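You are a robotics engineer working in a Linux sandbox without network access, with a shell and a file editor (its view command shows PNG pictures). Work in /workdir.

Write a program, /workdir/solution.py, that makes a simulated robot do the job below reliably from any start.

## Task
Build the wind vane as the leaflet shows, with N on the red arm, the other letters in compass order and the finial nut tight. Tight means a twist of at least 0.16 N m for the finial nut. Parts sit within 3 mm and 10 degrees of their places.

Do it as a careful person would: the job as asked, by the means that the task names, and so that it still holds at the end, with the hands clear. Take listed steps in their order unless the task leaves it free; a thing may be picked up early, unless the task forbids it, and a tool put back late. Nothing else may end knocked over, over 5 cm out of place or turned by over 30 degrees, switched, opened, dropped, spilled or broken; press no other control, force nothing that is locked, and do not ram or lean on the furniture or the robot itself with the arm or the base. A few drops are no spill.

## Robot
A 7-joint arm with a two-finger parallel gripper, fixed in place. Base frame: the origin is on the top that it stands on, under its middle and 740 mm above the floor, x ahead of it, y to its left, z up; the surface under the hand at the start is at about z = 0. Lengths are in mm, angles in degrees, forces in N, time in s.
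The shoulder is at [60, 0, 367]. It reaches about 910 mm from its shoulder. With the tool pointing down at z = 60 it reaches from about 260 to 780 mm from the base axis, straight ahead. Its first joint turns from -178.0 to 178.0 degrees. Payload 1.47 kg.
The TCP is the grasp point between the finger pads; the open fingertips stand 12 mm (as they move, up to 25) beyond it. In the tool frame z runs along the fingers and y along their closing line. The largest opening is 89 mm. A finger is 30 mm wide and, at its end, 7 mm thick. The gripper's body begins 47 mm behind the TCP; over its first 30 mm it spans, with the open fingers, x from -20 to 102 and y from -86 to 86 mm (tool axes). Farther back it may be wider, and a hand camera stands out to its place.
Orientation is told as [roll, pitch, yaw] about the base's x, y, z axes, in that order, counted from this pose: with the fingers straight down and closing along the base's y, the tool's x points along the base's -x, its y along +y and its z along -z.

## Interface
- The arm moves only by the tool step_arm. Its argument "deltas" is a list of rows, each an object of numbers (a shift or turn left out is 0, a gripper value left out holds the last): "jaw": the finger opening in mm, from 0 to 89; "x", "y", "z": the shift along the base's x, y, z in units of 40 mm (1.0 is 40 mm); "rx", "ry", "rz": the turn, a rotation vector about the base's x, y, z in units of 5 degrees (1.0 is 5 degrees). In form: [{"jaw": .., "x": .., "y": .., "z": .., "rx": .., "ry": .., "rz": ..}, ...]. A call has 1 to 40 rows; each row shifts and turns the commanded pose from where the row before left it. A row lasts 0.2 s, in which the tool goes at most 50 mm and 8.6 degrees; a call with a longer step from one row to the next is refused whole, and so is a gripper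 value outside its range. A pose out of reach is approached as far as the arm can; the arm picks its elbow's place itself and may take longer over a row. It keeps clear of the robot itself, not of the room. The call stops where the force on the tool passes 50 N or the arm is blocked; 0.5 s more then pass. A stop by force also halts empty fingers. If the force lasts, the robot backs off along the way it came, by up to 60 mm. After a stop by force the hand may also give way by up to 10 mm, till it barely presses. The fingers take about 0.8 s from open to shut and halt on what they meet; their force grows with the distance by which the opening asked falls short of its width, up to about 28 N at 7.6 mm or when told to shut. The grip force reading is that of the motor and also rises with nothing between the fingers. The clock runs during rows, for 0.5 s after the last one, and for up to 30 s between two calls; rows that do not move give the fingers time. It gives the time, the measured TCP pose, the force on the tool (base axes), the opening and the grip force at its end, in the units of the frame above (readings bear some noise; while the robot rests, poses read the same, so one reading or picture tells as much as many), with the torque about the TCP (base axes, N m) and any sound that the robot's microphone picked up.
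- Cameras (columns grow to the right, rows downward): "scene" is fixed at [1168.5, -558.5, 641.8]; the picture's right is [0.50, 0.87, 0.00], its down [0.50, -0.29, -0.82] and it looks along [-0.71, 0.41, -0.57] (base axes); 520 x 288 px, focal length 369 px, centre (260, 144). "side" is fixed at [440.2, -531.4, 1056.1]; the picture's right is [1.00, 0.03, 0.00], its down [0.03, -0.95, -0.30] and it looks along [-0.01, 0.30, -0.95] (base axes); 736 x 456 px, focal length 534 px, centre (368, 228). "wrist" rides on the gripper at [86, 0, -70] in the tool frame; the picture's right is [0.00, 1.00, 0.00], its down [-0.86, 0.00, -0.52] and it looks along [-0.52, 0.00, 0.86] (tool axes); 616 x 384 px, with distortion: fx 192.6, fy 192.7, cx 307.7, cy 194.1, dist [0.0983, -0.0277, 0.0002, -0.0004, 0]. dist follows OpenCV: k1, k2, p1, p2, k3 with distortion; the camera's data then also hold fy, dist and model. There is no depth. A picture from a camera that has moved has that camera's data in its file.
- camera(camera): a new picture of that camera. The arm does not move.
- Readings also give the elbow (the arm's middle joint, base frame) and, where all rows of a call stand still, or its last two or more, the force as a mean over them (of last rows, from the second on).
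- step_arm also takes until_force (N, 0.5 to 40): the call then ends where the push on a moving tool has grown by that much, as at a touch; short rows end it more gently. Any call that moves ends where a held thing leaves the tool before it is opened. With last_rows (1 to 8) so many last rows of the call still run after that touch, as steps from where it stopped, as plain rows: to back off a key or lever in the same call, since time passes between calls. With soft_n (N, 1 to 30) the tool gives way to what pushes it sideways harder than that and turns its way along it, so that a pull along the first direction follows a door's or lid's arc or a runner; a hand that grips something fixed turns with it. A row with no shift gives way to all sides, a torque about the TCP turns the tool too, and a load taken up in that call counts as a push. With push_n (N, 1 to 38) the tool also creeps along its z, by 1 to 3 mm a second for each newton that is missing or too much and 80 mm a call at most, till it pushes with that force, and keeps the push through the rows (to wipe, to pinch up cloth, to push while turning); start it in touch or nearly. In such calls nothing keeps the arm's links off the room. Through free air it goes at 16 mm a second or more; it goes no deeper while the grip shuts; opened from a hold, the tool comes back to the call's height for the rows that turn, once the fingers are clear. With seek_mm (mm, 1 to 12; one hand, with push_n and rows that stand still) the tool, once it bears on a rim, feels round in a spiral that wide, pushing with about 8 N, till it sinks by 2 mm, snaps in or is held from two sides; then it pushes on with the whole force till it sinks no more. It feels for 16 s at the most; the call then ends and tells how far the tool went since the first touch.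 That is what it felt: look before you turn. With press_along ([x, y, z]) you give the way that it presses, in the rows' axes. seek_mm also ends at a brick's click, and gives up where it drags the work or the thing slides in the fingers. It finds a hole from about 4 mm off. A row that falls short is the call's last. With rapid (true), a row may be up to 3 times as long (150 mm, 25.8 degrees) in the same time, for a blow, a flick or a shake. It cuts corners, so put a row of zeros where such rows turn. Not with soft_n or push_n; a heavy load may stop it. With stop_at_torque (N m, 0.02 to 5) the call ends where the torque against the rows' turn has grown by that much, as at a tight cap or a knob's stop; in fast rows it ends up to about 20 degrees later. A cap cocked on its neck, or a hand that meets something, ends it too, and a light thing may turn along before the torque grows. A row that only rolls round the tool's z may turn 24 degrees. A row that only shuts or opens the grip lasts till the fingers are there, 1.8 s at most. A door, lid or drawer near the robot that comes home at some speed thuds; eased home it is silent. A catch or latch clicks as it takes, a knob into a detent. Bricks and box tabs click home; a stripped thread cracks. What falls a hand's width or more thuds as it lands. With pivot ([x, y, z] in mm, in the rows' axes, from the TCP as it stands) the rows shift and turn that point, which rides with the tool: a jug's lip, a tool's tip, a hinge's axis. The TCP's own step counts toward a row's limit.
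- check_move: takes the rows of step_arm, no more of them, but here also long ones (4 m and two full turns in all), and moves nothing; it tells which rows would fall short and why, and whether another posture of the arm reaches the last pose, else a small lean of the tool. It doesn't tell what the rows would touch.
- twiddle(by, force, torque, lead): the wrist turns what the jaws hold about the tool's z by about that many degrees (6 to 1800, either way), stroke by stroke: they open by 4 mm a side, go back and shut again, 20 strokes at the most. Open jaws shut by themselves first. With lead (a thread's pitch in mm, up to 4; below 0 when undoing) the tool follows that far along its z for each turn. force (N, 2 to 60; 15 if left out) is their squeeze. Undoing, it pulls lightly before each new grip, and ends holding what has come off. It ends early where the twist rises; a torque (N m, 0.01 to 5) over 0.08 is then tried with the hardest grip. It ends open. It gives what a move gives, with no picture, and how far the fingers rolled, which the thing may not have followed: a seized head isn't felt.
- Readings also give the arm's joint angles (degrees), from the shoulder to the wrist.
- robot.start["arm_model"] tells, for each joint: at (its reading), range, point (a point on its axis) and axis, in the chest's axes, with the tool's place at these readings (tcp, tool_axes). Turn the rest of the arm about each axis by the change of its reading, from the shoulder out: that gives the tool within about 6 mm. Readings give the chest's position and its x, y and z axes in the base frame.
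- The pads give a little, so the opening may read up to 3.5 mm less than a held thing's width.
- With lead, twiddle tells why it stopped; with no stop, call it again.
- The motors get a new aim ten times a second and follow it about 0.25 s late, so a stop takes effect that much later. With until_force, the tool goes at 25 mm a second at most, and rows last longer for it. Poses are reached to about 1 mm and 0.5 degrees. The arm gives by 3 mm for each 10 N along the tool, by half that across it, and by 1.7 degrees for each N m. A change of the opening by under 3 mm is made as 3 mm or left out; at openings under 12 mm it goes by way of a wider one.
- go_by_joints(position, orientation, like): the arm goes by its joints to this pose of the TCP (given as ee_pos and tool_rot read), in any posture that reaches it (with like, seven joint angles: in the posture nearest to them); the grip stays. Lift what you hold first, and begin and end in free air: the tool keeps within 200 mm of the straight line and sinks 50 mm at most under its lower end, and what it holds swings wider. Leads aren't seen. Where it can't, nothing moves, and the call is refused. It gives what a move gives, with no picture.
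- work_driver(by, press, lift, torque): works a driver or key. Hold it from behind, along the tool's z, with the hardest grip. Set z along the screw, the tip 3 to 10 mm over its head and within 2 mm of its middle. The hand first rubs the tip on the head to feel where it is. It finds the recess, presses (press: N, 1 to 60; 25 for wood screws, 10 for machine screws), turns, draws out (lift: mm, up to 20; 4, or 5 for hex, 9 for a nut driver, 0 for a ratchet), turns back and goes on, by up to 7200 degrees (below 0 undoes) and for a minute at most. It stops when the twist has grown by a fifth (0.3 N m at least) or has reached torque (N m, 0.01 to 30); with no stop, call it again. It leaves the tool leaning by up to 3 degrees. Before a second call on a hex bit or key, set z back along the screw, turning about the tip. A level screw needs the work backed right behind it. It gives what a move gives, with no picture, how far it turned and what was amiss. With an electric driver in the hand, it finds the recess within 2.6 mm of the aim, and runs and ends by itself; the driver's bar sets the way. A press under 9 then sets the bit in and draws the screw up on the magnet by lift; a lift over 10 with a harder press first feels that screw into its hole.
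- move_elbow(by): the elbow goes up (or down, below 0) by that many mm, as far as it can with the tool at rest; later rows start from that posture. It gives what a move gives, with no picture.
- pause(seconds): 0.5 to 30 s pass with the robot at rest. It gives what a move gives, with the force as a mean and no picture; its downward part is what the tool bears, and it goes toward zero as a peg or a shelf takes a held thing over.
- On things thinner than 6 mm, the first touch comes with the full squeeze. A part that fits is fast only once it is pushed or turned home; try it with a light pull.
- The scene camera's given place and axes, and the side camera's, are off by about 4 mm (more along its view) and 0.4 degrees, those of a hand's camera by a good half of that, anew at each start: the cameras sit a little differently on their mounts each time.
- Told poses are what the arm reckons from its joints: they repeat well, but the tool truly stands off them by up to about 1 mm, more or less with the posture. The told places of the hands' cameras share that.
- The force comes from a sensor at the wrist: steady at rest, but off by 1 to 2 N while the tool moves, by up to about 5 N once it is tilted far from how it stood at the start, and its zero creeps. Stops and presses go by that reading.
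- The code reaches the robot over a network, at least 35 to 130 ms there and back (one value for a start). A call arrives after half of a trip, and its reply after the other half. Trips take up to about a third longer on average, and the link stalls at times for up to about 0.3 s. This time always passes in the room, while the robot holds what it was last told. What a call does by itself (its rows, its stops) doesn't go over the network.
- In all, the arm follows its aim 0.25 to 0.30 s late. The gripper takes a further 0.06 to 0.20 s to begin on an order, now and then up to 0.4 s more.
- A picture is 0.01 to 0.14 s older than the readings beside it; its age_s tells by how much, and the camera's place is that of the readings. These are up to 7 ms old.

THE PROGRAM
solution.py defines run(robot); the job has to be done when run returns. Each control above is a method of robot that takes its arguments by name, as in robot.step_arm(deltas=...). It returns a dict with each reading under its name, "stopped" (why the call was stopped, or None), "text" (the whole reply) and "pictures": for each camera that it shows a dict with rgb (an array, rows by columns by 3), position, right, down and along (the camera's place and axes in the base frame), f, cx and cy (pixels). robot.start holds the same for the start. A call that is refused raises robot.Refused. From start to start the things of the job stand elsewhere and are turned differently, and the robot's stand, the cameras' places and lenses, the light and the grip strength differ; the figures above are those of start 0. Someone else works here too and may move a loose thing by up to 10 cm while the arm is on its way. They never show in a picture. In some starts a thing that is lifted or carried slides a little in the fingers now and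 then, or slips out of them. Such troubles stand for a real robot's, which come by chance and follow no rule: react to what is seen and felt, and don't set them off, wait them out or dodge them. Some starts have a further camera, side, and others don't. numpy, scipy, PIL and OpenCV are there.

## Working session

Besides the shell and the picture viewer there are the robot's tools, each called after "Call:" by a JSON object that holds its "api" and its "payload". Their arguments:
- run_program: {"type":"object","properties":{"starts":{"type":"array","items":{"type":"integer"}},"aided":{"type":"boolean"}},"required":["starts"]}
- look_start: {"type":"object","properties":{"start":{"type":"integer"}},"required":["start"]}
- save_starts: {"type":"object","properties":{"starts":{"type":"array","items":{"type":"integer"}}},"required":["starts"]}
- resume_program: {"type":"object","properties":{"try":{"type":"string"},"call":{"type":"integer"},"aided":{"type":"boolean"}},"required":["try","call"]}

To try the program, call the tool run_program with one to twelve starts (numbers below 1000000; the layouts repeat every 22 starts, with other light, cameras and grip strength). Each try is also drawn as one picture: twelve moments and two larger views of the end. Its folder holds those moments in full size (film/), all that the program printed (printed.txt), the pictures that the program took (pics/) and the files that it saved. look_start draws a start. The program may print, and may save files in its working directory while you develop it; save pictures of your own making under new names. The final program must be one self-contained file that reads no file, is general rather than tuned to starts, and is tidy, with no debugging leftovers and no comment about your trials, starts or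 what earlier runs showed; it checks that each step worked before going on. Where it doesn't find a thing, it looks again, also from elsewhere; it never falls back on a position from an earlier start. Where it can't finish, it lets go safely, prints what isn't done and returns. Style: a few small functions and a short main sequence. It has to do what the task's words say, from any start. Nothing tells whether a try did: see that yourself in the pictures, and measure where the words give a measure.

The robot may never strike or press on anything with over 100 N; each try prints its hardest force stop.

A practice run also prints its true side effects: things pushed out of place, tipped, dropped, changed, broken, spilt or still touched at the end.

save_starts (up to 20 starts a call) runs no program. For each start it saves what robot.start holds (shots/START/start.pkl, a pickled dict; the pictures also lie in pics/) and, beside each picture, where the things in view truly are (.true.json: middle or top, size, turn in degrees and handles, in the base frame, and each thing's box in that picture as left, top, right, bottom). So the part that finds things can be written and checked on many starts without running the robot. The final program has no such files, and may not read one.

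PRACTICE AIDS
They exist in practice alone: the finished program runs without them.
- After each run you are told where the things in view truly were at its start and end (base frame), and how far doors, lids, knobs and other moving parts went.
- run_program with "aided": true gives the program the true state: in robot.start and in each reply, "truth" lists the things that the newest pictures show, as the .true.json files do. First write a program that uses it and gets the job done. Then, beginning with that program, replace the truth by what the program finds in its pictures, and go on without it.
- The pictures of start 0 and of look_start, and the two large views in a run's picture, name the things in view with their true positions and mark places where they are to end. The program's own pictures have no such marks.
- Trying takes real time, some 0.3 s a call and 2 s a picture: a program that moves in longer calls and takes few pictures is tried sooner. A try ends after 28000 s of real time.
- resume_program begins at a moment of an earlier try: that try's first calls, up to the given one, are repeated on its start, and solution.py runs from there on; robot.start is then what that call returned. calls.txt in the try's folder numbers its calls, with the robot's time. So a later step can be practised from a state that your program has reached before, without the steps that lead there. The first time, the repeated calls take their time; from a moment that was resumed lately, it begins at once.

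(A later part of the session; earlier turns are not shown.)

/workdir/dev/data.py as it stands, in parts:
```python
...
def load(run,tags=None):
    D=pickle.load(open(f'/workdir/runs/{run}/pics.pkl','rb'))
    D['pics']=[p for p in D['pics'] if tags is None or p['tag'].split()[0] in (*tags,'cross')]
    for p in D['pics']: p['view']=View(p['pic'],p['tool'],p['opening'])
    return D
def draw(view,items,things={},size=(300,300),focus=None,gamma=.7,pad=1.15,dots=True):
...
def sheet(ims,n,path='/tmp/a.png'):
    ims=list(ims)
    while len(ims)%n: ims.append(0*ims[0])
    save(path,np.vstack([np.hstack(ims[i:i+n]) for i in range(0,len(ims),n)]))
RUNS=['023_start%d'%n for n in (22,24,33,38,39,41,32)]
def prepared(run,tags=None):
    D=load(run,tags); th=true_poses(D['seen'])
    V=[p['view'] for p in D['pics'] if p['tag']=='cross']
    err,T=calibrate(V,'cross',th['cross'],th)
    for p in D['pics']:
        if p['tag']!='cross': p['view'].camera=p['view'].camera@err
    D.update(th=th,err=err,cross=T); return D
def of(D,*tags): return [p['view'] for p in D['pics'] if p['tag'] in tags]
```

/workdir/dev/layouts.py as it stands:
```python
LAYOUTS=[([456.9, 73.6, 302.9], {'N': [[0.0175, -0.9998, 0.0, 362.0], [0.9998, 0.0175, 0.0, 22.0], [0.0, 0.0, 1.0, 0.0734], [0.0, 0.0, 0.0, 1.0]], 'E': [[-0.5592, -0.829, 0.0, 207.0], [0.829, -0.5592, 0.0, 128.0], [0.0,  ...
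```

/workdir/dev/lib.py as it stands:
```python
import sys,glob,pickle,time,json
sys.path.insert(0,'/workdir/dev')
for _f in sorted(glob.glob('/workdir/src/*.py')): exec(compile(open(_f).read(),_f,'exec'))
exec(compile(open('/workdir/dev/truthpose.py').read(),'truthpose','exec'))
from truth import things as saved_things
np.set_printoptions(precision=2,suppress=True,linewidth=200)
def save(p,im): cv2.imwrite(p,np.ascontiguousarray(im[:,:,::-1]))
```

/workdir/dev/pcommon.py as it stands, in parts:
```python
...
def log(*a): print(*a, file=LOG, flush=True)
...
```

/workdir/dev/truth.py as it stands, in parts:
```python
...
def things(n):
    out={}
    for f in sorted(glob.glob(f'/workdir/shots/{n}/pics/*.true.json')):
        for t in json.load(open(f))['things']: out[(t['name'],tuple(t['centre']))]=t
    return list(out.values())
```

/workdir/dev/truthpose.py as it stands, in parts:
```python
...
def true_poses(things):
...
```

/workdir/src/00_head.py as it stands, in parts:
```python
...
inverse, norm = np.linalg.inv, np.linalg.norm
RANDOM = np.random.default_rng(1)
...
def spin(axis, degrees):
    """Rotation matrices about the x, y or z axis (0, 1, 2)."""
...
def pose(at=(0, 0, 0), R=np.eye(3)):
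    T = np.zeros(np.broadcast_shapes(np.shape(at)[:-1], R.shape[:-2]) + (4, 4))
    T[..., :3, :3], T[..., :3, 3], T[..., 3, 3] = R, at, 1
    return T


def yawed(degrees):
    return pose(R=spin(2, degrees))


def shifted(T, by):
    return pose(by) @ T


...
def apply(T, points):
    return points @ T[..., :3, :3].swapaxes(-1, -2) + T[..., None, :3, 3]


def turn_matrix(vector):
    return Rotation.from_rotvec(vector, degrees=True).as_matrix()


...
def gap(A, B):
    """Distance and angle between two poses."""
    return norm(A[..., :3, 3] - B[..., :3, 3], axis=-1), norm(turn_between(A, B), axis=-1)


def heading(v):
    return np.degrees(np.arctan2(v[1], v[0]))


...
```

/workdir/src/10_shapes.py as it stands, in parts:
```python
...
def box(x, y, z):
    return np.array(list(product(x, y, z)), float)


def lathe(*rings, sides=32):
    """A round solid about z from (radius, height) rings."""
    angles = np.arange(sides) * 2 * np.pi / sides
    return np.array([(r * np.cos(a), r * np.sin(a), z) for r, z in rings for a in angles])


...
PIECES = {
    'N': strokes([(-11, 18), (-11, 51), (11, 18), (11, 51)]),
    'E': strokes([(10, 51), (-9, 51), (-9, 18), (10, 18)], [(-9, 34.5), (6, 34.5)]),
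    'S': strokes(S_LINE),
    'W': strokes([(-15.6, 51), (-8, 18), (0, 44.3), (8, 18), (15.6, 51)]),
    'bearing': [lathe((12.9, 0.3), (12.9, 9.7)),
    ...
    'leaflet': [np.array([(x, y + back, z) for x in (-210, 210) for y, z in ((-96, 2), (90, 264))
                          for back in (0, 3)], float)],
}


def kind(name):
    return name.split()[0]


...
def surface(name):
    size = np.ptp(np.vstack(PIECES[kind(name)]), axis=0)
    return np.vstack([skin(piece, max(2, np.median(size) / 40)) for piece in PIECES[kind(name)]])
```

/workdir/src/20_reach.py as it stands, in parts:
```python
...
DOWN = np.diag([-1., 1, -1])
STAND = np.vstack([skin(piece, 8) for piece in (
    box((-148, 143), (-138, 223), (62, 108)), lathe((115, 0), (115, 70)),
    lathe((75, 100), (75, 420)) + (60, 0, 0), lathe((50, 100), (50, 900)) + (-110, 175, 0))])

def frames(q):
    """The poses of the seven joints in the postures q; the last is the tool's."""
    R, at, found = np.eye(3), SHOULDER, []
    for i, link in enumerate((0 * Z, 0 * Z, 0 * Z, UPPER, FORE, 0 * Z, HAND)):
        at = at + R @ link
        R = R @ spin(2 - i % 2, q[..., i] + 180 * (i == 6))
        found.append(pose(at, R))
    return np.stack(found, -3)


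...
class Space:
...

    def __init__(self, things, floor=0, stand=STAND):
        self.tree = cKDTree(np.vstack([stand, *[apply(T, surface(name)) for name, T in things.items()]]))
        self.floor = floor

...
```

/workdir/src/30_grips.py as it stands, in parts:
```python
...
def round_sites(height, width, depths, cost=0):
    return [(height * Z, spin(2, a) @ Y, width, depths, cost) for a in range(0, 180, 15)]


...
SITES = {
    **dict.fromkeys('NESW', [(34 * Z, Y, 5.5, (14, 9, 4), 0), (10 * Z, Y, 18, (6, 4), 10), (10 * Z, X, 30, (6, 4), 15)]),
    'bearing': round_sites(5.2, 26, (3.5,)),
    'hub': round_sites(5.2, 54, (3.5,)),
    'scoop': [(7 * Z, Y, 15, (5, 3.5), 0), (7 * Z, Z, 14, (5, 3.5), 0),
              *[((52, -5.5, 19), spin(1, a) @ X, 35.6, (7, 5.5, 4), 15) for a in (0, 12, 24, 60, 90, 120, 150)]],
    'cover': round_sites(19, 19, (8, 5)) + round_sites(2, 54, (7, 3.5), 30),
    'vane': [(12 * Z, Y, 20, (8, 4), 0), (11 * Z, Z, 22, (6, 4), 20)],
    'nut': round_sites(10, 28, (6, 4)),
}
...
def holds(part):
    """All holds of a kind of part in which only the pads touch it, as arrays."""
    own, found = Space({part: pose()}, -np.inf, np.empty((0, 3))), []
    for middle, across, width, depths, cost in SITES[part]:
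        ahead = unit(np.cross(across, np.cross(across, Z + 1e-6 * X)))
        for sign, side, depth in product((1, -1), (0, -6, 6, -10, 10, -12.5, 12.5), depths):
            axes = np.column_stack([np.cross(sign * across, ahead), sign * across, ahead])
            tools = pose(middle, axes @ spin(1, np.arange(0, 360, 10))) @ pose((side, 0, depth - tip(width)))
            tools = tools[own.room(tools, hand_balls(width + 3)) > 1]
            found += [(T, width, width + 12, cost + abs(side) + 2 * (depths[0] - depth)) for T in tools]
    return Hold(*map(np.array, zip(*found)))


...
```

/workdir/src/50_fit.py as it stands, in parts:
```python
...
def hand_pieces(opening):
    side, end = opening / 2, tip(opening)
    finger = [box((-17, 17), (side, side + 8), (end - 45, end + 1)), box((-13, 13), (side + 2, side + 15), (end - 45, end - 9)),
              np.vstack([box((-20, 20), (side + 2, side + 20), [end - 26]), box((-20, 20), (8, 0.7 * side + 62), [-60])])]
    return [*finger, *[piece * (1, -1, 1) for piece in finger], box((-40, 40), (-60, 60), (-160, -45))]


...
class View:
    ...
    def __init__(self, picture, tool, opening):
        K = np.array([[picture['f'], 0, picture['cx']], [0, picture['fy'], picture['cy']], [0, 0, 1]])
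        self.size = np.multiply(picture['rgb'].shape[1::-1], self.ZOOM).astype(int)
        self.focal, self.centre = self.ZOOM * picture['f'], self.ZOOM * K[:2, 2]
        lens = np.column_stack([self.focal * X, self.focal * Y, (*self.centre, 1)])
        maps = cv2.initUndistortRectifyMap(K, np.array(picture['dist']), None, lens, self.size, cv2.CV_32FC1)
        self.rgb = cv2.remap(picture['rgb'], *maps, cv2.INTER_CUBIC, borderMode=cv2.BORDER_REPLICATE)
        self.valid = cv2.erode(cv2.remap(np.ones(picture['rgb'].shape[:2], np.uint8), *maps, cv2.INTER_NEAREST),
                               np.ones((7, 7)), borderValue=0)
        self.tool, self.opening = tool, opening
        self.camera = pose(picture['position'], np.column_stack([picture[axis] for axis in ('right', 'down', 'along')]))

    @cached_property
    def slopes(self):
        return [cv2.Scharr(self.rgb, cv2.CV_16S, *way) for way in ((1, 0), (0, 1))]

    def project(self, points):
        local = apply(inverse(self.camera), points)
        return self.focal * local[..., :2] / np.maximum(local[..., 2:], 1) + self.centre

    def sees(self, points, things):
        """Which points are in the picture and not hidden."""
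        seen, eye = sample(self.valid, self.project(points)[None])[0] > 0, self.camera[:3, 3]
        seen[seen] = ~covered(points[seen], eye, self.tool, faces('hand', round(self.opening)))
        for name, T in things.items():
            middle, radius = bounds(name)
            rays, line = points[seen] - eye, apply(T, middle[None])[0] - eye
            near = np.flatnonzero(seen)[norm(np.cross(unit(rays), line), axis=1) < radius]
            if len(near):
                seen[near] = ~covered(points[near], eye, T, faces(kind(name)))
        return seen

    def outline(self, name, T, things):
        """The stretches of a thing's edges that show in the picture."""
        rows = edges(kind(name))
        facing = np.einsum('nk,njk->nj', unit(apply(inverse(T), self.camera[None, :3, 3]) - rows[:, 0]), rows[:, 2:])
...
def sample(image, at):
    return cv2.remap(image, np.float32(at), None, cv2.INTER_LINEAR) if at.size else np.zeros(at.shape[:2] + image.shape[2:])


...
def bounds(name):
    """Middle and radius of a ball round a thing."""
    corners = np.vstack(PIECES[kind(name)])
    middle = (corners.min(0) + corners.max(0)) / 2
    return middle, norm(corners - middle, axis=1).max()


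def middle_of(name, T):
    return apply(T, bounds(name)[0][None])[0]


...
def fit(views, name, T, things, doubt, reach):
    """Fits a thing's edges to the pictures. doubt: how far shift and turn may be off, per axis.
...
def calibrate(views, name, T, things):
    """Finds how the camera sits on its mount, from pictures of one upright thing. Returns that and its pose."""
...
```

View /tmp/a.png

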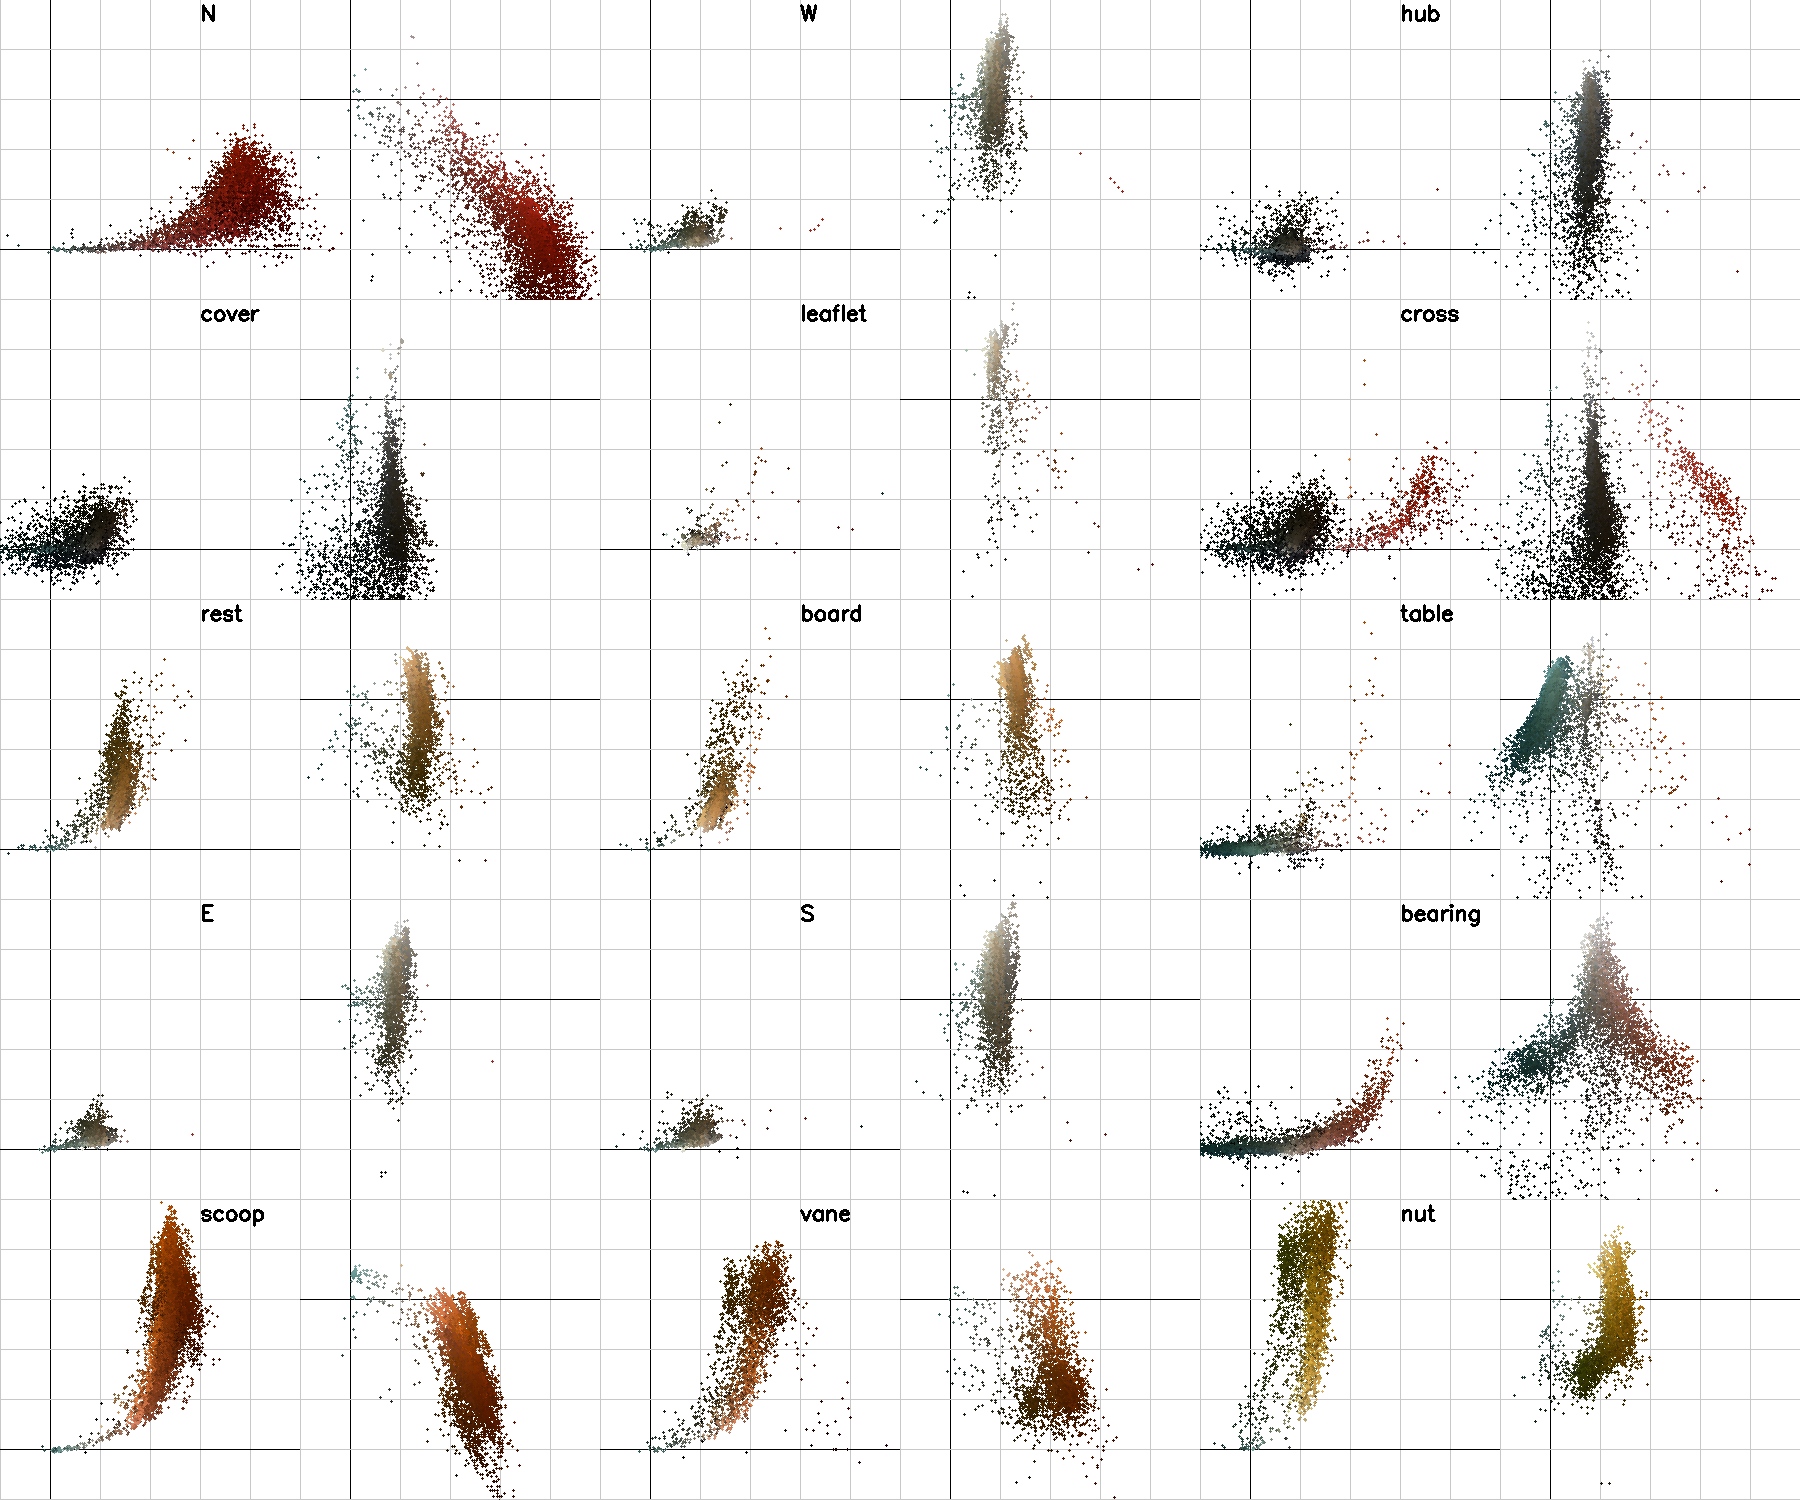

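```bash
cd /workdir && python - <<'E'
s=open('src/10_shapes.py').read()
s=s.replace("""                          for back in (0, 3)], float)],
}""","""                          for back in (0, 3)], float)],
    'stand': [box((-148, 143), (-138, 223), (62, 108)), lathe((115, 0), (115, 70)),
              lathe((75, 100), (75, 420)) + (60, 0, 0), lathe((50, 100), (50, 900)) + (-110, 175, 0)],
    'walls': [box((-680, 680), (480, 485), (0, 170)), box((-700, -695), (-500, 500), (0, 900))],
}""")
s=s.replace("max(2, np.median(size) / 40)","np.clip(np.median(size) / 45, 2, 12)")
open('src/10_shapes.py','w').write(s)
s=open('src/20_reach.py').read()
a=s.index("STAND = "); b=s.index("def frames")
s=s[:a]+"\n\n"+s[b:]
s=s.replace("""    def __init__(self, things, floor=0, stand=STAND):
        self.tree = cKDTree(np.vstack([stand, *[apply(T, surface(name)) for name, T in things.items()]]))""","""    def __init__(self, things, floor=0):
        self.tree = cKDTree(np.vstack([apply(T, surface(name)) for name, T in things.items()]))""")
open('src/20_reach.py','w').write(s)
s=open('src/30_grips.py').read()
s=s.replace("-np.inf, np.empty((0, 3)))","-np.inf)")
s=s.replace("(34 * Z, Y, 5.5,","(34 * Z, Y, 5,").replace("(52, -5.5, 19)","(51.7, -5.5, 18.9)").replace("round_sites(10, 28,","round_sites(9, 28,")
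open('src/30_grips.py','w').write(s)
E
cat > src/55_search.py <<'E'


# ---------------------------------------------------------------- finding things by colour and shape

Guess = namedtuple('Guess', 'score name pose')

# Limits of hue (degrees), strength and lightness, the last two as logs of ratios.
TINTS = {
    'teal': ((135, 0.25, -1.2), (225, 9, 9)), 'any': ((-90, 0, -9), (270, 9, 9)),
    'red': ((-15, 0.5, -9), (32, 9, 9)), 'orange': ((30, 0.5, -9), (76, 9, 0.3)),
    'copper': ((28, 0.25, -9), (86, 9, 0.3)), 'gold': ((70, 0.5, -9), (105, 9, 9)),
    'wood': ((42, 0.2, -0.45), (88, 1.0, 9)), 'shaded wood': ((60, 0.2, -9), (92, 1.6, 0)),
    'white': ((-90, 0, -0.55), (270, 0.25, 9)), 'grey': ((-90, 0, -1.3), (270, 0.2, 0.4)),
    'black': ((-90, 0, -9), (270, 0.42, -0.45)), 'seal': ((-25, 0.13, -1.1), (42, 1.3, 0.6))}
COLOURS = {
    **dict.fromkeys('ESW', ['white']), **dict.fromkeys(('board', 'rest'), ['wood', 'shaded wood']),
    'N': ['red'], 'bearing': ['seal'], 'hub': ['grey'], 'scoop': ['orange'], 'cover': ['black', 'grey'],
    'vane': ['copper'], 'nut': ['gold'], 'cross': ['black', 'grey', 'red'], 'leaflet': ['white']}
TWINS = {**dict.fromkeys(('N', 'E', 'S', 'board', 'rest'), (0, 180)), 'hub': range(0, 120, 15)}
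UPRIGHT, TUMBLED = (5, 5, 0.2, 0.1, 0.1, 10), (5, 5, 5, 10, 10, 10)


def silhouette(view, pieces, T):
    mask = np.zeros_like(view.valid)
    for piece in pieces:
        points = apply(T, piece)
        points = points[(points - view.camera[:3, 3]) @ view.camera[:3, 2] > 10]
        if len(points):
            cv2.fillConvexPoly(mask, cv2.convexHull(view.project(points).clip(-9999, 9999).astype(np.int32)), 1)
    return cv2.dilate(mask, np.ones((5, 5))) > 0


def evidence(view, colours, things):
    """Per pixel: how much it speaks for a further thing of these colours, and whether it tells anything."""
    telling = (view.valid > 0) & ~silhouette(view, hand_pieces(view.opening), view.tool)
    for name, T in things.items():
        if name != 'walls':
            own = view.coloured(['any'] if name in ('leaflet', 'stand') else COLOURS[kind(name)])
            telling &= ~(silhouette(view, PIECES[kind(name)], T) & own)
    vote = np.where(view.coloured(colours), 1, np.where(view.coloured(['teal']), -1, -0.5))
    return cv2.GaussianBlur(np.float32(np.dstack([vote * telling, 0.3 * view.valid + 0.7 * telling])), (0, 0), 1.2)


def votes(views, maps, points):
    """The sums of the votes for some points and of their weights; near views count most."""
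    total = 0
    for view, image in zip(views, maps):
        nearness = 1e4 / ((points[:, :1] - view.camera[:3, 3]) ** 2).sum(-1, keepdims=True)
        total = total + nearness * sample(image, view.project(points))
    return np.moveaxis(total, -1, 0)


@cache
def marks(part):
    """Some points that show a thing's colour."""
    points = lathe((8.2, 10), (8.2, 0), sides=20) if part == 'bearing' else surface(part)
    return RANDOM.permutation(points)[:100]


def likeness(views, maps, part, poses):
    """How well the silhouette of a thing lies on its colour, from -1 to 1."""
    vote, weight = votes(views, maps, apply(poses, marks(part)))
    return vote.sum(1) / (weight.sum(1) + 2)


@cache
def rests(part):
    """Poses in which a thing can lie on the bench; half of them are upright."""
    if part not in SITES:
        return pose()[None]
    planes, middle = ConvexHull(np.vstack(PIECES[part])).equations, surface(part).mean(0)
    feet = middle - planes[:, :3] * (planes @ (*middle, 1))[:, None]
    stable = planes[(feet @ planes[:, :3].T + planes[:, 3]).max(1) < 0.3]
    turns = [Rotation.align_vectors([-Z], [plane[:3]])[0].as_matrix() for plane in stable]
    lying = pose(-stable[:, 3:] * Z, np.array(turns))
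    if part == 'scoop':
        return np.vstack([lying, pose(7 * Z, spin(0, RANDOM.uniform(0, 360, len(lying))))])
    return np.vstack([lying, [pose()] * len(lying)])


def climb(views, maps, part, spots):
    """Tries many poses at some spots and improves the best of them at random."""
    count, (middle, radius) = 2500, bounds(part)
    poses = yawed(RANDOM.uniform(0, 360, count)) @ RANDOM.choice(rests(part), count)
    shifts = RANDOM.choice(spots, count) - apply(poses, RANDOM.choice(marks(part), (count, 1)))[:, 0]
    shifts[:, 2] = RANDOM.choice([0, 0, 12], count) * (part in SITES)
    poses = shifted(poses, shifts)
    poses = poses[np.argsort(-likeness(views, maps, part, poses))[:12]]
    for scale in np.geomspace(1, 0.12, 10):
        twists = RANDOM.normal(0, scale, (len(poses), 30, 6)) * (1, 1, 0.5, 1, 1, 2) * np.repeat((2 + radius / 12, 5), 3)
        twists[:, 0], twists[..., 2:5] = 0, twists[..., 2:5] * (part in SITES)
        about = apply(poses, middle[None])
        turns = turn_matrix(twists[..., 3:].reshape(-1, 3)).reshape(-1, 30, 3, 3)
        tried = (pose(about + twists[..., :3], turns) @ shifted(poses[:, None], -about)).reshape(-1, 4, 4)
        sunk = np.maximum(-1 - apply(tried, marks(part))[..., 2].min(1), 0)
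        scores = (likeness(views, maps, part, tried) - 0.03 * sunk).reshape(-1, 30)
        poses = tried[30 * np.arange(len(poses)) + scores.argmax(1)]
    return poses[np.argsort(-scores.max(1))]


def levelled(T):
    """The upright pose on the bench or on a board that is next to T."""
    return pose((*T[:2, 3], 12 * (T[2, 3] > 6)), spin(2, heading(T[:3, 0])))


def polished(views, maps, name, T, things):
    """Fits a pose to the edges, upright where that does as well, and scores it."""
    part, found = kind(name), []
    if part == 'bearing' and T[2, 2] < 0:
        T = T @ pose(10 * Z, DOWN)
    if T[2, 2] > 0.9 and part != 'scoop':
        found += [(*fit(views, name, levelled(T) @ yawed(turn), things, UPRIGHT, 5), 0.04) for turn in TWINS.get(part, [0])]
    if part in SITES:
        found += [(*fit(views, name, T @ yawed(turn), things, TUMBLED, 5), 0) for turn in TWINS.get(part, [0])[:2]]
    return max((Guess(share + bonus + 0.4 * likeness(views, maps, part, T[None])[0], name, T)
                for T, share, bonus in found), key=lambda guess: guess.score)


def search(views, names, things, area, tries):
    """The best guess at each of the likeliest places of an area, for things of one colour."""
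    maps = [evidence(view, COLOURS[kind(names[0])], things) for view in views]
    radius, heights = bounds(names[0])[1], (60, 130, 200) if names == ['leaflet'] else (8, 20)
    layers = [votes(views, maps, area + height * Z) for height in heights]
    hot = np.max([vote / (weight + 0.05) for vote, weight in layers], 0).clip(0, 1) ** 2
    guesses = []
    for _ in range(tries):
        heat = cv2.GaussianBlur(hot, (0, 0), radius / 4 / norm(area[0, 1] - area[0, 0]))
        seed = area.reshape(-1, 3)[heat.argmax()]
        spots = area[(hot > 0.15) & (norm(area - seed, axis=2) < radius)]
        if not len(spots):
            break
        worth = [-votes([view], [image], seed[None, None])[1].item() for view, image in zip(views, maps)]
        near = [[items[i] for i in np.argsort(worth)[:4]] for items in (views, maps)]
        guesses += [polished(*near, name, T, things) for name in names for T in distinct(climb(*near, kind(name), spots))]
        hot[norm(area - seed, axis=2) < 0.7 * radius] = 0
    return sorted(guesses, key=lambda guess: -guess.score)


def distinct(poses):
    """The first few poses that differ from each other."""
    kept = [poses[0]]
    for T in poses[1:6]:
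        if all(np.any(np.greater(gap(T, other), (8, 25))) for other in kept):
            kept.append(T)
    return kept[:3]


def patch(T, xs, ys, spacing=4):
    """A grid of points on the bench."""
    x, y = np.meshgrid(np.arange(*xs, spacing), np.arange(*ys, spacing))
    return apply(T, np.dstack([x, y, 0 * x])) * (1, 1, 0)
E
python - <<'E'
s=open('/workdir/src/50_fit.py').read()
s=s.replace("""    def project(self, points):""","""    @cached_property
    def tints(self):
        \"\"\"Hue, strength and lightness of the pixels; the teal of the bench sets the white balance.\"\"\"
        logs = np.log(np.float32(self.rgb) + 8)
        some = logs[::4, ::4][self.valid[::4, ::4] > 0]
        teal = (some[:, 1:] - some[:, :1]).min(1) > 0.1
        red, green, blue = cv2.split(logs - np.median(some[teal] if teal.any() else some, 0))
        strength, hue = cv2.cartToPolar(red - green - 0.42, green - blue - 0.05, angleInDegrees=True)
        return np.dstack([(hue + 90) % 360 - 90, strength, green])

    def coloured(self, colours):
        for colour in set(colours) - set(self.masks):
            self.masks[colour] = cv2.inRange(self.tints, *TINTS[colour]) > 0
        return np.any([self.masks[colour] for colour in colours], 0)

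    def project(self, points):""")
s=s.replace("self.tool, self.opening = tool, opening","self.tool, self.opening, self.masks = tool, opening, {}")
open('/workdir/src/50_fit.py','w').write(s)
E
cat > /tmp/f.py <<'E'
exec(open('/workdir/dev/data.py').read())
ims=[]
PAL={'teal':(0,90,90),'any':None,'grey':(130,130,160),'black':(30,30,30),'white':(255,255,255),'shaded wood':(110,90,40),'wood':(220,190,130),'seal':(255,150,200),'gold':(255,255,0),'orange':(255,128,0),'red':(255,0,0)}
for r in RUNS[:6:2]:
    D=prepared(r,('survey','low'))
    for v in (of(D,'survey')[1],of(D,'low')[4]):
        im=np.full(v.rgb.shape,(0,0,255),np.uint8)
        for c,col in PAL.items():
            if col: im[v.coloured([c])]=col
        ims+=[cv2.resize(x,None,fx=.5,fy=.5,interpolation=cv2.INTER_AREA) for x in (v.rgb,im)]
sheet(ims,4)
E
python /tmp/f.py
```

```text
(no output)
```

View /tmp/a.png

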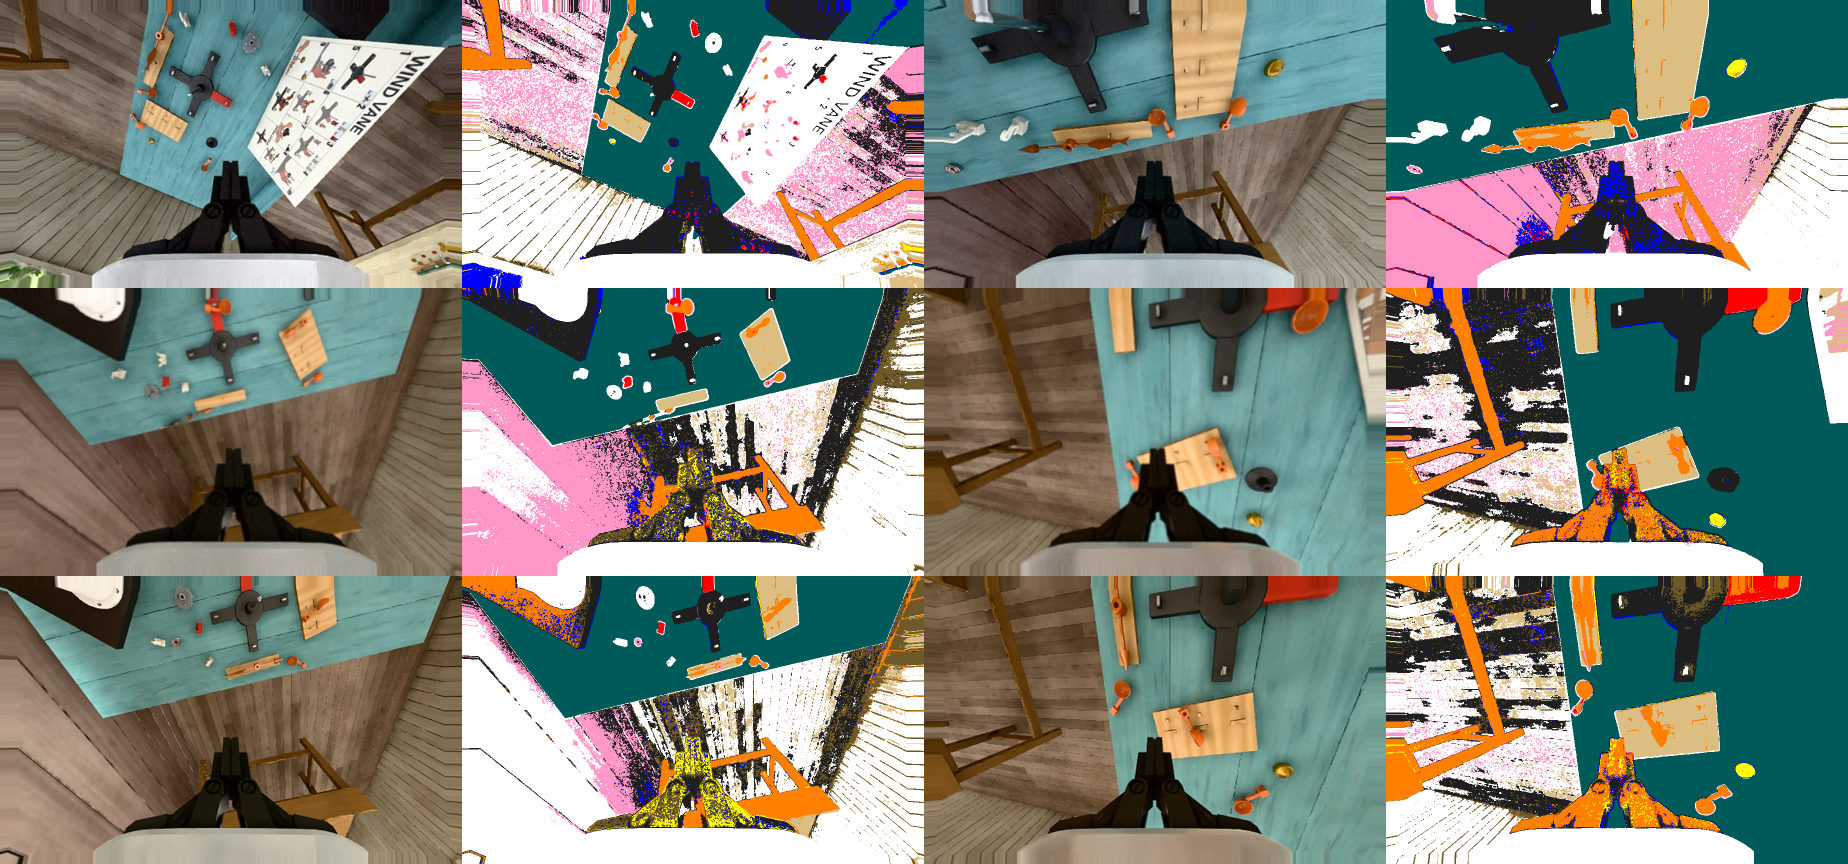

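```bash
cd /workdir && python - <<'E'
s=open('src/55_search.py').read()
a=s.index("# Limits of hue"); b=s.index("COLOURS = ")
s=s[:a]+'''# Limits of hue (degrees), strength, lightness and redness (logs of ratios).
ANY = (-999, 999)
TINTS = {
    'any': (ANY, ANY, ANY, ANY),
    'teal': ((135, 225), (0.25, 9), (-1.2, 9), ANY),
    'red': ((-15, 32), (0.5, 9), ANY, ANY),
    'orange': ((28, 76), ANY, (-9, 0.3), (0.48, 9)),
    'copper': ((28, 86), (0.25, 9), (-9, 0.3), (0.12, 9)),
    'gold': ((70, 105), (0.5, 9), ANY, (-9, 0.48)),
    'wood': ((42, 95), (0.2, 1.5), (-1.2, 9), (-9, 0.48)),
    'white': (ANY, (0, 0.25), (-0.55, 9), ANY),
    'paper': (ANY, (0, 0.25), (0.1, 9), ANY),
    'grey': (ANY, (0, 0.2), (-1.3, 0.4), ANY),
    'black': (ANY, (0, 0.5), (-9, -0.5), (-0.42, 9)),
    'seal': ((-25, 42), (0.13, 1.3), (-1.1, 0.6), ANY)}
'''+s[b:]
s=s.replace("['wood', 'shaded wood']","['wood']").replace("'leaflet': ['white']","'leaflet': ['paper']")
s=s.replace("""    for name, T in things.items():
        if name != 'walls':""","""    if colours != ['paper']:
        telling &= view.bench
    for name, T in things.items():
        if name != 'walls':""")
open('src/55_search.py','w').write(s)
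s=open('src/50_fit.py').read()
s=s.replace("""Hue, strength and lightness of the pixels""","""Hue, strength, lightness and redness of the pixels""")
s=s.replace("""        strength, hue = cv2.cartToPolar(red - green - 0.42, green - blue - 0.05, angleInDegrees=True)
        return np.dstack([(hue + 90) % 360 - 90, strength, green])
""","""        redness = red - green - 0.42
        strength, hue = cv2.cartToPolar(redness, green - blue - 0.05, angleInDegrees=True)
        return np.dstack([(hue + 90) % 360 - 90, strength, green, redness])

    @cached_property
    def bench(self):
        \"\"\"The pixels within the outline of the bench top.\"\"\"
        teal = cv2.morphologyEx(self.coloured(['teal']) * self.valid, cv2.MORPH_OPEN, np.ones((5, 5)))
        blobs = [blob for blob in cv2.findContours(teal, cv2.RETR_EXTERNAL, cv2.CHAIN_APPROX_SIMPLE)[0]
                 if cv2.contourArea(blob) > 2000]
        return cv2.fillConvexPoly(teal, cv2.convexHull(np.vstack(blobs)), 1) > 0 if blobs else teal > 0
""")
s=s.replace("cv2.inRange(self.tints, *TINTS[colour])","cv2.inRange(self.tints, *zip(*TINTS[colour]))")
open('src/50_fit.py','w').write(s)
E
cat > /tmp/f.py <<'E'
exec(open('/workdir/dev/data.py').read())
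def err(name,T,th):
    k=min([k for k in th if kind(k)==kind(name)],key=lambda k:norm(middle_of(k,th[k])-middle_of(k,T)),default=None)
    if k is None: return 'none'
    d=norm(middle_of(k,th[k])-middle_of(k,T)); a=gap(T,th[k])[1]
    if kind(k) in ('bearing','cover','nut'): a=np.degrees(np.arccos(T[2,2].clip(-1,1)))
    if kind(k)=='hub': a=abs((a+60)%120-60)
    return f'{d:.0f}/{a:.0f}'
for r in RUNS[int(sys.argv[1])::2]:
    D=load(r,('survey','low','start')); th=true_poses(D['seen']); things={'stand':pose()}
    def go(V,names,area,tries,n=1):
        t=time.time(); G=search(V,names,things,area,tries)
        print(r[4:],f'{time.time()-t:.1f}s',*[f'{g.name} {g.score:.2f} {err(g.name,g.pose,th)} |' for g in G[:n+3]],flush=True); return G
    H=of(D,'survey')
    G=go(H[:3],['cross'],patch(pose(),(100,750),(-500,500),6),2)
    e,C=calibrate(of(D,'cross'),'cross',th['cross'],th)
    for v in of(D,'survey','low'): v.camera=v.camera@e
    things['cross']=C
    things['leaflet']=go(H,['leaflet'],patch(C,(-400,400),(150,480),8),2)[0].pose
    V=of(D,'low','cross')+H; area=patch(C,(-600,600),(-240,400))
    for names,n in ((['board'],1),(['rest'],1),(['N'],1),(['scoop'],3),(['vane'],1),(['nut'],1),(['cover'],1),(['hub'],1),(['E','S','W'],3),(['bearing'],1)):
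        G=go(V,names,area,n+2,n)
        for i in range(n):
            if not G: break
            g=G[0]; things[g.name+(f' {i}' if g.name=='scoop' else '')]=g.pose
            G=[h for h in G if norm(middle_of(h.name,h.pose)-middle_of(g.name,g.pose))>20 and (h.name!=g.name or g.name=='scoop')]
E
python /tmp/f.py 0 > /tmp/a.txt 2>&1 & python /tmp/f.py 1 > /tmp/b.txt 2>&1; wait; cat /tmp/a.txt /tmp/b.txt
```

```text
start22 0.6s cross 0.88 2/0 | cross 0.88 2/0 | cross 0.82 2/90 | cross 0.82 2/90 |
start22 0.5s leaflet 0.54 9/179 | leaflet 0.53 9/179 |
start22 1.9s board 0.97 0/0 | board 0.97 0/0 | board 0.94 0/0 | board 0.38 43/102 |
start22 1.2s rest 0.93 1/0 | rest 0.92 1/0 | rest 0.92 1/0 | rest 0.11 254/17 |
start22 0.6s N 0.87 1/1 |
start22 1.8s scoop 0.80 2/4 | scoop 0.55 161/114 | scoop 0.55 163/115 | scoop 0.52 11/167 | scoop 0.52 161/118 | scoop 0.52 9/70 |
start22 2.2s vane 0.85 3/0 | vane 0.70 17/175 | vane 0.53 18/177 | vane 0.50 12/177 |
start22 1.4s nut 1.04 1/0 | nut 1.04 1/0 | nut 1.03 1/0 | nut 1.03 1/0 |
start22 1.7s cover 0.95 1/0 | cover 0.95 1/0 | cover 0.94 1/0 | cover 0.74 396/3 |
start22 5.4s hub 0.83 1/0 | hub 0.83 1/0 | hub 0.83 1/0 | hub 0.83 1/0 |
start22 10.1s W 1.01 1/180 | S 0.93 1/1 | E 0.93 1/1 | E 0.93 1/1 | E 0.81 86/77 | E 0.80 86/77 |
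start22 1.2s bearing 0.70 1/0 | bearing 0.69 1/0 | bearing 0.69 1/0 | bearing 0.59 419/67 |
start33 0.6s cross 0.77 3/180 | cross 0.76 3/0 | cross 0.17 416/89 | cross 0.17 393/16 |
start33 0.6s leaflet 0.49 11/1 | leaflet 0.47 56/155 | leaflet 0.45 56/156 | leaflet 0.44 47/164 |
start33 1.9s board 0.61 3/0 | board 0.57 16/179 | board 0.32 358/170 | board 0.30 395/170 |
start33 1.1s rest 0.76 4/1 | rest 0.74 4/1 | rest 0.19 518/76 | rest 0.18 454/99 |
start33 0.9s N 0.50 3/18 | N 0.50 2/23 |
start33 1.7s scoop 0.74 2/30 | scoop 0.57 11/160 | scoop 0.55 8/166 | scoop 0.55 5/59 | scoop 0.54 6/6 | scoop 0.51 11/117 |
start33 1.8s vane 0.53 2/7 | vane 0.33 75/3 | vane 0.25 96/99 | vane 0.24 506/72 |
start33 0.9s nut 0.63 6/0 | nut 0.52 8/73 | nut 0.47 4/108 | nut 0.14 387/0 |
start33 1.5s cover 0.64 607/0 | cover 0.64 1/0 | cover 0.64 607/0 | cover 0.64 608/0 |
start33 1.6s hub 0.41 408/19 | hub 0.41 414/18 | hub 0.39 409/45 | hub 0.34 133/34 |
start33 6.9s S 0.68 3/1 | S 0.65 212/30 | S 0.64 3/0 | E 0.61 2/177 | E 0.60 212/28 | W 0.57 154/152 |
start33 1.2s bearing 0.59 3/0 | bearing 0.59 3/0 | bearing 0.59 3/0 | bearing 0.33 540/70 |
start39 0.5s cross 0.89 3/0 | cross 0.89 3/0 | cross 0.89 3/180 | cross 0.85 3/90 |
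start39 0.6s leaflet 0.54 22/180 | leaflet 0.54 22/180 | leaflet 0.54 28/179 | leaflet 0.49 14/175 |
start39 1.7s board 0.86 2/1 | board 0.75 1/1 | board 0.26 344/160 | board 0.24 333/179 |
start39 1.7s rest 0.81 3/179 | rest 0.81 3/179 | rest 0.75 2/180 | rest 0.75 2/180 |
start39 0.9s N 0.54 2/2 | N 0.47 3/15 |
start39 1.8s scoop 0.88 1/23 | scoop 0.83 1/24 | scoop 0.65 7/66 | scoop 0.63 3/60 | scoop 0.58 13/171 | scoop 0.57 191/72 |
start39 1.7s vane 0.74 1/1 | vane 0.71 1/1 | vane 0.59 14/177 | vane 0.57 13/179 |
start39 1.1s nut 0.84 2/0 | nut 0.71 5/146 | nut 0.69 9/137 | nut 0.68 6/88 |
start39 1.3s cover 0.74 557/0 | cover 0.59 563/129 | cover 0.55 557/121 | cover 0.36 365/129 |
start39 2.0s hub 0.35 191/37 | hub 0.33 181/20 | hub 0.31 193/32 | hub 0.30 152/54 |
start39 9.2s S 0.80 2/1 | E 0.74 171/123 | W 0.68 157/144 | S 0.68 498/115 | W 0.60 160/79 | W 0.60 334/16 |
start39 1.2s bearing 0.61 7/10 | bearing 0.60 7/7 | bearing 0.60 7/6 | bearing 0.38 465/89 |
start32 0.5s cross 0.88 1/0 | cross 0.87 1/180 | cross 0.80 1/90 | cross 0.19 338/83 |
start32 0.6s leaflet 0.49 11/174 | leaflet 0.48 29/169 | leaflet 0.48 72/149 | leaflet 0.48 12/174 |
start32 1.5s board 0.84 1/0 | board 0.82 1/0 | board 0.28 328/165 | board 0.28 322/165 |
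start32 1.4s rest 0.77 2/180 | rest 0.76 11/0 | rest 0.71 12/180 | rest 0.12 552/98 |
start32 0.8s N 0.70 2/1 | N 0.70 2/1 |
start32 1.8s scoop 0.75 1/3 | scoop 0.68 3/12 | scoop 0.60 10/73 | scoop 0.59 7/70 | scoop 0.59 3/27 | scoop 0.56 7/69 |
start32 1.7s vane 0.83 3/0 | vane 0.65 9/4 | vane 0.25 478/176 | vane 0.23 483/172 |
start32 1.2s nut 0.80 2/0 | nut 0.80 2/0 | nut 0.69 4/23 | nut 0.67 7/143 |
start32 1.2s cover 0.77 1/0 | cover 0.76 1/0 | cover 0.75 1/0 | cover 0.74 545/0 |
start32 2.5s hub 0.76 2/0 | hub 0.55 6/41 | hub 0.53 10/23 | hub 0.46 499/23 |
start32 12.3s W 0.63 413/22 | E 0.59 505/112 | S 0.58 494/35 | E 0.57 509/27 | E 0.57 504/91 | E 0.57 502/110 |
start32 1.4s bearing 0.77 2/0 | bearing 0.77 2/0 | bearing 0.77 2/0 | bearing 0.77 2/0 |
start24 0.6s cross 0.77 4/0 | cross 0.77 4/180 | cross 0.77 4/0 | cross 0.73 4/90 |
start24 0.7s leaflet 0.53 112/180 | leaflet 0.49 70/164 | leaflet 0.49 70/164 | leaflet 0.48 90/176 |
start24 1.7s board 0.93 1/0 | board 0.86 1/0 | board 0.31 381/158 | board 0.30 368/159 |
start24 1.4s rest 1.00 1/0 | rest 1.00 1/0 | rest 1.00 1/0 | rest 0.97 1/0 |
start24 0.9s N 0.74 1/0 | N 0.74 1/0 |
start24 1.9s scoop 0.79 1/4 | scoop 0.79 1/4 | scoop 0.77 1/3 | scoop 0.56 7/70 | scoop 0.53 9/77 | scoop 0.52 7/70 |
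start24 2.2s vane 0.79 2/1 | vane 0.79 2/1 | vane 0.43 46/179 | vane 0.42 42/177 |
start24 1.2s nut 0.84 1/0 | nut 0.84 1/0 | nut 0.84 1/0 | nut 0.84 1/0 |
start24 1.3s cover 0.82 2/1 | cover 0.70 589/5 | cover 0.67 591/3 | cover 0.66 592/4 |
start24 4.3s hub 0.76 0/1 | hub 0.76 0/1 | hub 0.75 0/1 | hub 0.34 151/35 |
start24 9.2s S 0.86 2/1 | S 0.86 2/1 | E 0.76 311/101 | E 0.76 311/101 | W 0.59 281/162 | W 0.57 476/143 |
start24 1.3s bearing 0.84 1/0 | bearing 0.84 1/0 | bearing 0.84 1/0 | bearing 0.84 1/0 |
start38 0.5s cross 0.83 2/0 | cross 0.83 2/0 | cross 0.83 2/180 | cross 0.78 2/90 |
start38 0.7s leaflet 0.57 29/177 | leaflet 0.57 29/177 | leaflet 0.55 68/176 | leaflet 0.53 49/177 |
start38 1.5s board 0.89 1/180 | board 0.89 1/180 | board 0.21 343/175 | board 0.20 310/147 |
start38 1.3s rest 0.75 2/180 | rest 0.71 1/0 | rest 0.05 457/72 | rest 0.05 466/83 |
start38 0.6s N 0.87 1/1 |
start38 1.5s scoop 0.83 2/5 | scoop 0.78 2/3 | scoop 0.77 1/3 | scoop 0.67 273/71 | scoop 0.60 5/65 | scoop 0.58 8/85 |
start38 1.9s vane 0.92 1/0 | vane 0.88 2/1 | vane 0.88 2/1 | vane 0.86 2/1 |
start38 1.0s nut 0.96 1/0 | nut 0.96 1/0 | nut 0.96 1/0 | nut 0.96 1/0 |
start38 1.3s cover 0.92 1/0 | cover 0.92 1/0 | cover 0.70 493/0 | cover 0.70 493/0 |
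start38 5.7s hub 0.75 2/2 | hub 0.75 2/2 | hub 0.75 2/2 | hub 0.73 1/1 |
start38 9.9s W 0.99 1/0 | W 0.96 1/180 | E 0.93 3/0 | S 0.83 150/47 | S 0.83 150/47 | W 0.69 146/82 |
start38 1.0s bearing 0.66 211/61 | bearing 0.66 211/61 | bearing 0.65 222/58 | bearing 0.65 223/64 |
start41 0.5s cross 0.70 3/180 | cross 0.68 3/90 | cross 0.26 311/104 | cross 0.25 325/161 |
start41 0.6s leaflet 0.51 81/146 | leaflet 0.48 70/139 | leaflet 0.48 52/152 | leaflet 0.47 8/177 |
start41 1.5s board 0.92 1/1 | board 0.92 1/1 | board 0.27 346/168 | board 0.26 337/163 |
start41 1.2s rest 0.85 1/0 | rest 0.85 1/0 | rest 0.81 1/0 | rest -0.03 388/74 |
start41 0.6s N 0.74 1/0 |
start41 1.7s scoop 0.72 1/4 | scoop 0.53 11/98 | scoop 0.52 8/54 | scoop 0.52 10/90 | scoop 0.50 18/149 | scoop 0.50 11/77 |
start41 1.6s vane 0.84 3/1 | vane 0.78 2/1 | vane 0.20 282/40 | vane 0.20 283/40 |
start41 0.8s nut 0.62 8/133 | nut 0.62 8/133 | nut 0.62 8/133 | nut 0.60 5/153 |
start41 1.1s cover 0.83 3/0 | cover 0.82 3/0 | cover 0.65 487/0 | cover 0.26 563/122 |
start41 4.2s hub 0.72 78/4 | hub 0.72 78/4 | hub 0.72 78/4 | hub 0.71 78/4 |
start41 10.2s S 0.85 1/0 | E 0.69 377/61 | E 0.69 377/61 | W 0.60 272/50 | W 0.56 180/164 | W 0.55 186/155 |
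start41 1.0s bearing 0.51 451/69 | bearing 0.51 451/73 | bearing 0.38 444/80 | bearing 0.38 448/72 |
```

```bash
cd /workdir && cat > /tmp/g.py <<'E'
exec(open('/workdir/dev/data.py').read())
exec(open('/workdir/dev/layouts.py').read())
P=[]
for _,L in LAYOUTS:
    C=inverse(np.array(L['cross']))
    P+=[apply(C@np.array(T),np.vstack(PIECES[kind(k)])) for k,T in L.items() if kind(k) in SITES or k in('board','rest')]
P=np.vstack(P); print(P.min(0),P.max(0))
ims=[]
for r in ('023_start32','023_start39'):
    D=prepared(r,('survey','low')); th=D['th']; things={'stand':pose(),'cross':D['cross'],'leaflet':th['leaflet']}
    V=of(D,'low','cross','survey'); area=patch(D['cross'],(-620,620),(-260,480),2)
    for col in ('white','black'):
        maps=[evidence(v,[col],things) for v in V]
        hot=np.max([a/(b+.05) for a,b in [votes(V,maps,area+h*Z) for h in (8,20)]],0)
        ims.append(np.uint8(np.dstack([hot.clip(0,1),hot.clip(0,1),hot.clip(0,1)-.3*hot.clip(-1,0)])*255)[::-1])
    ims+=[draw(v,[('leaflet',th['leaflet'])],size=(620,370),pad=1.3) for v in of(D,'survey')[3:4]]
sheet(ims,3)
E
python /tmp/g.py
```

```text
[-381.96 -233.9    -0.6 ] [429.19 285.16  53.93]
```

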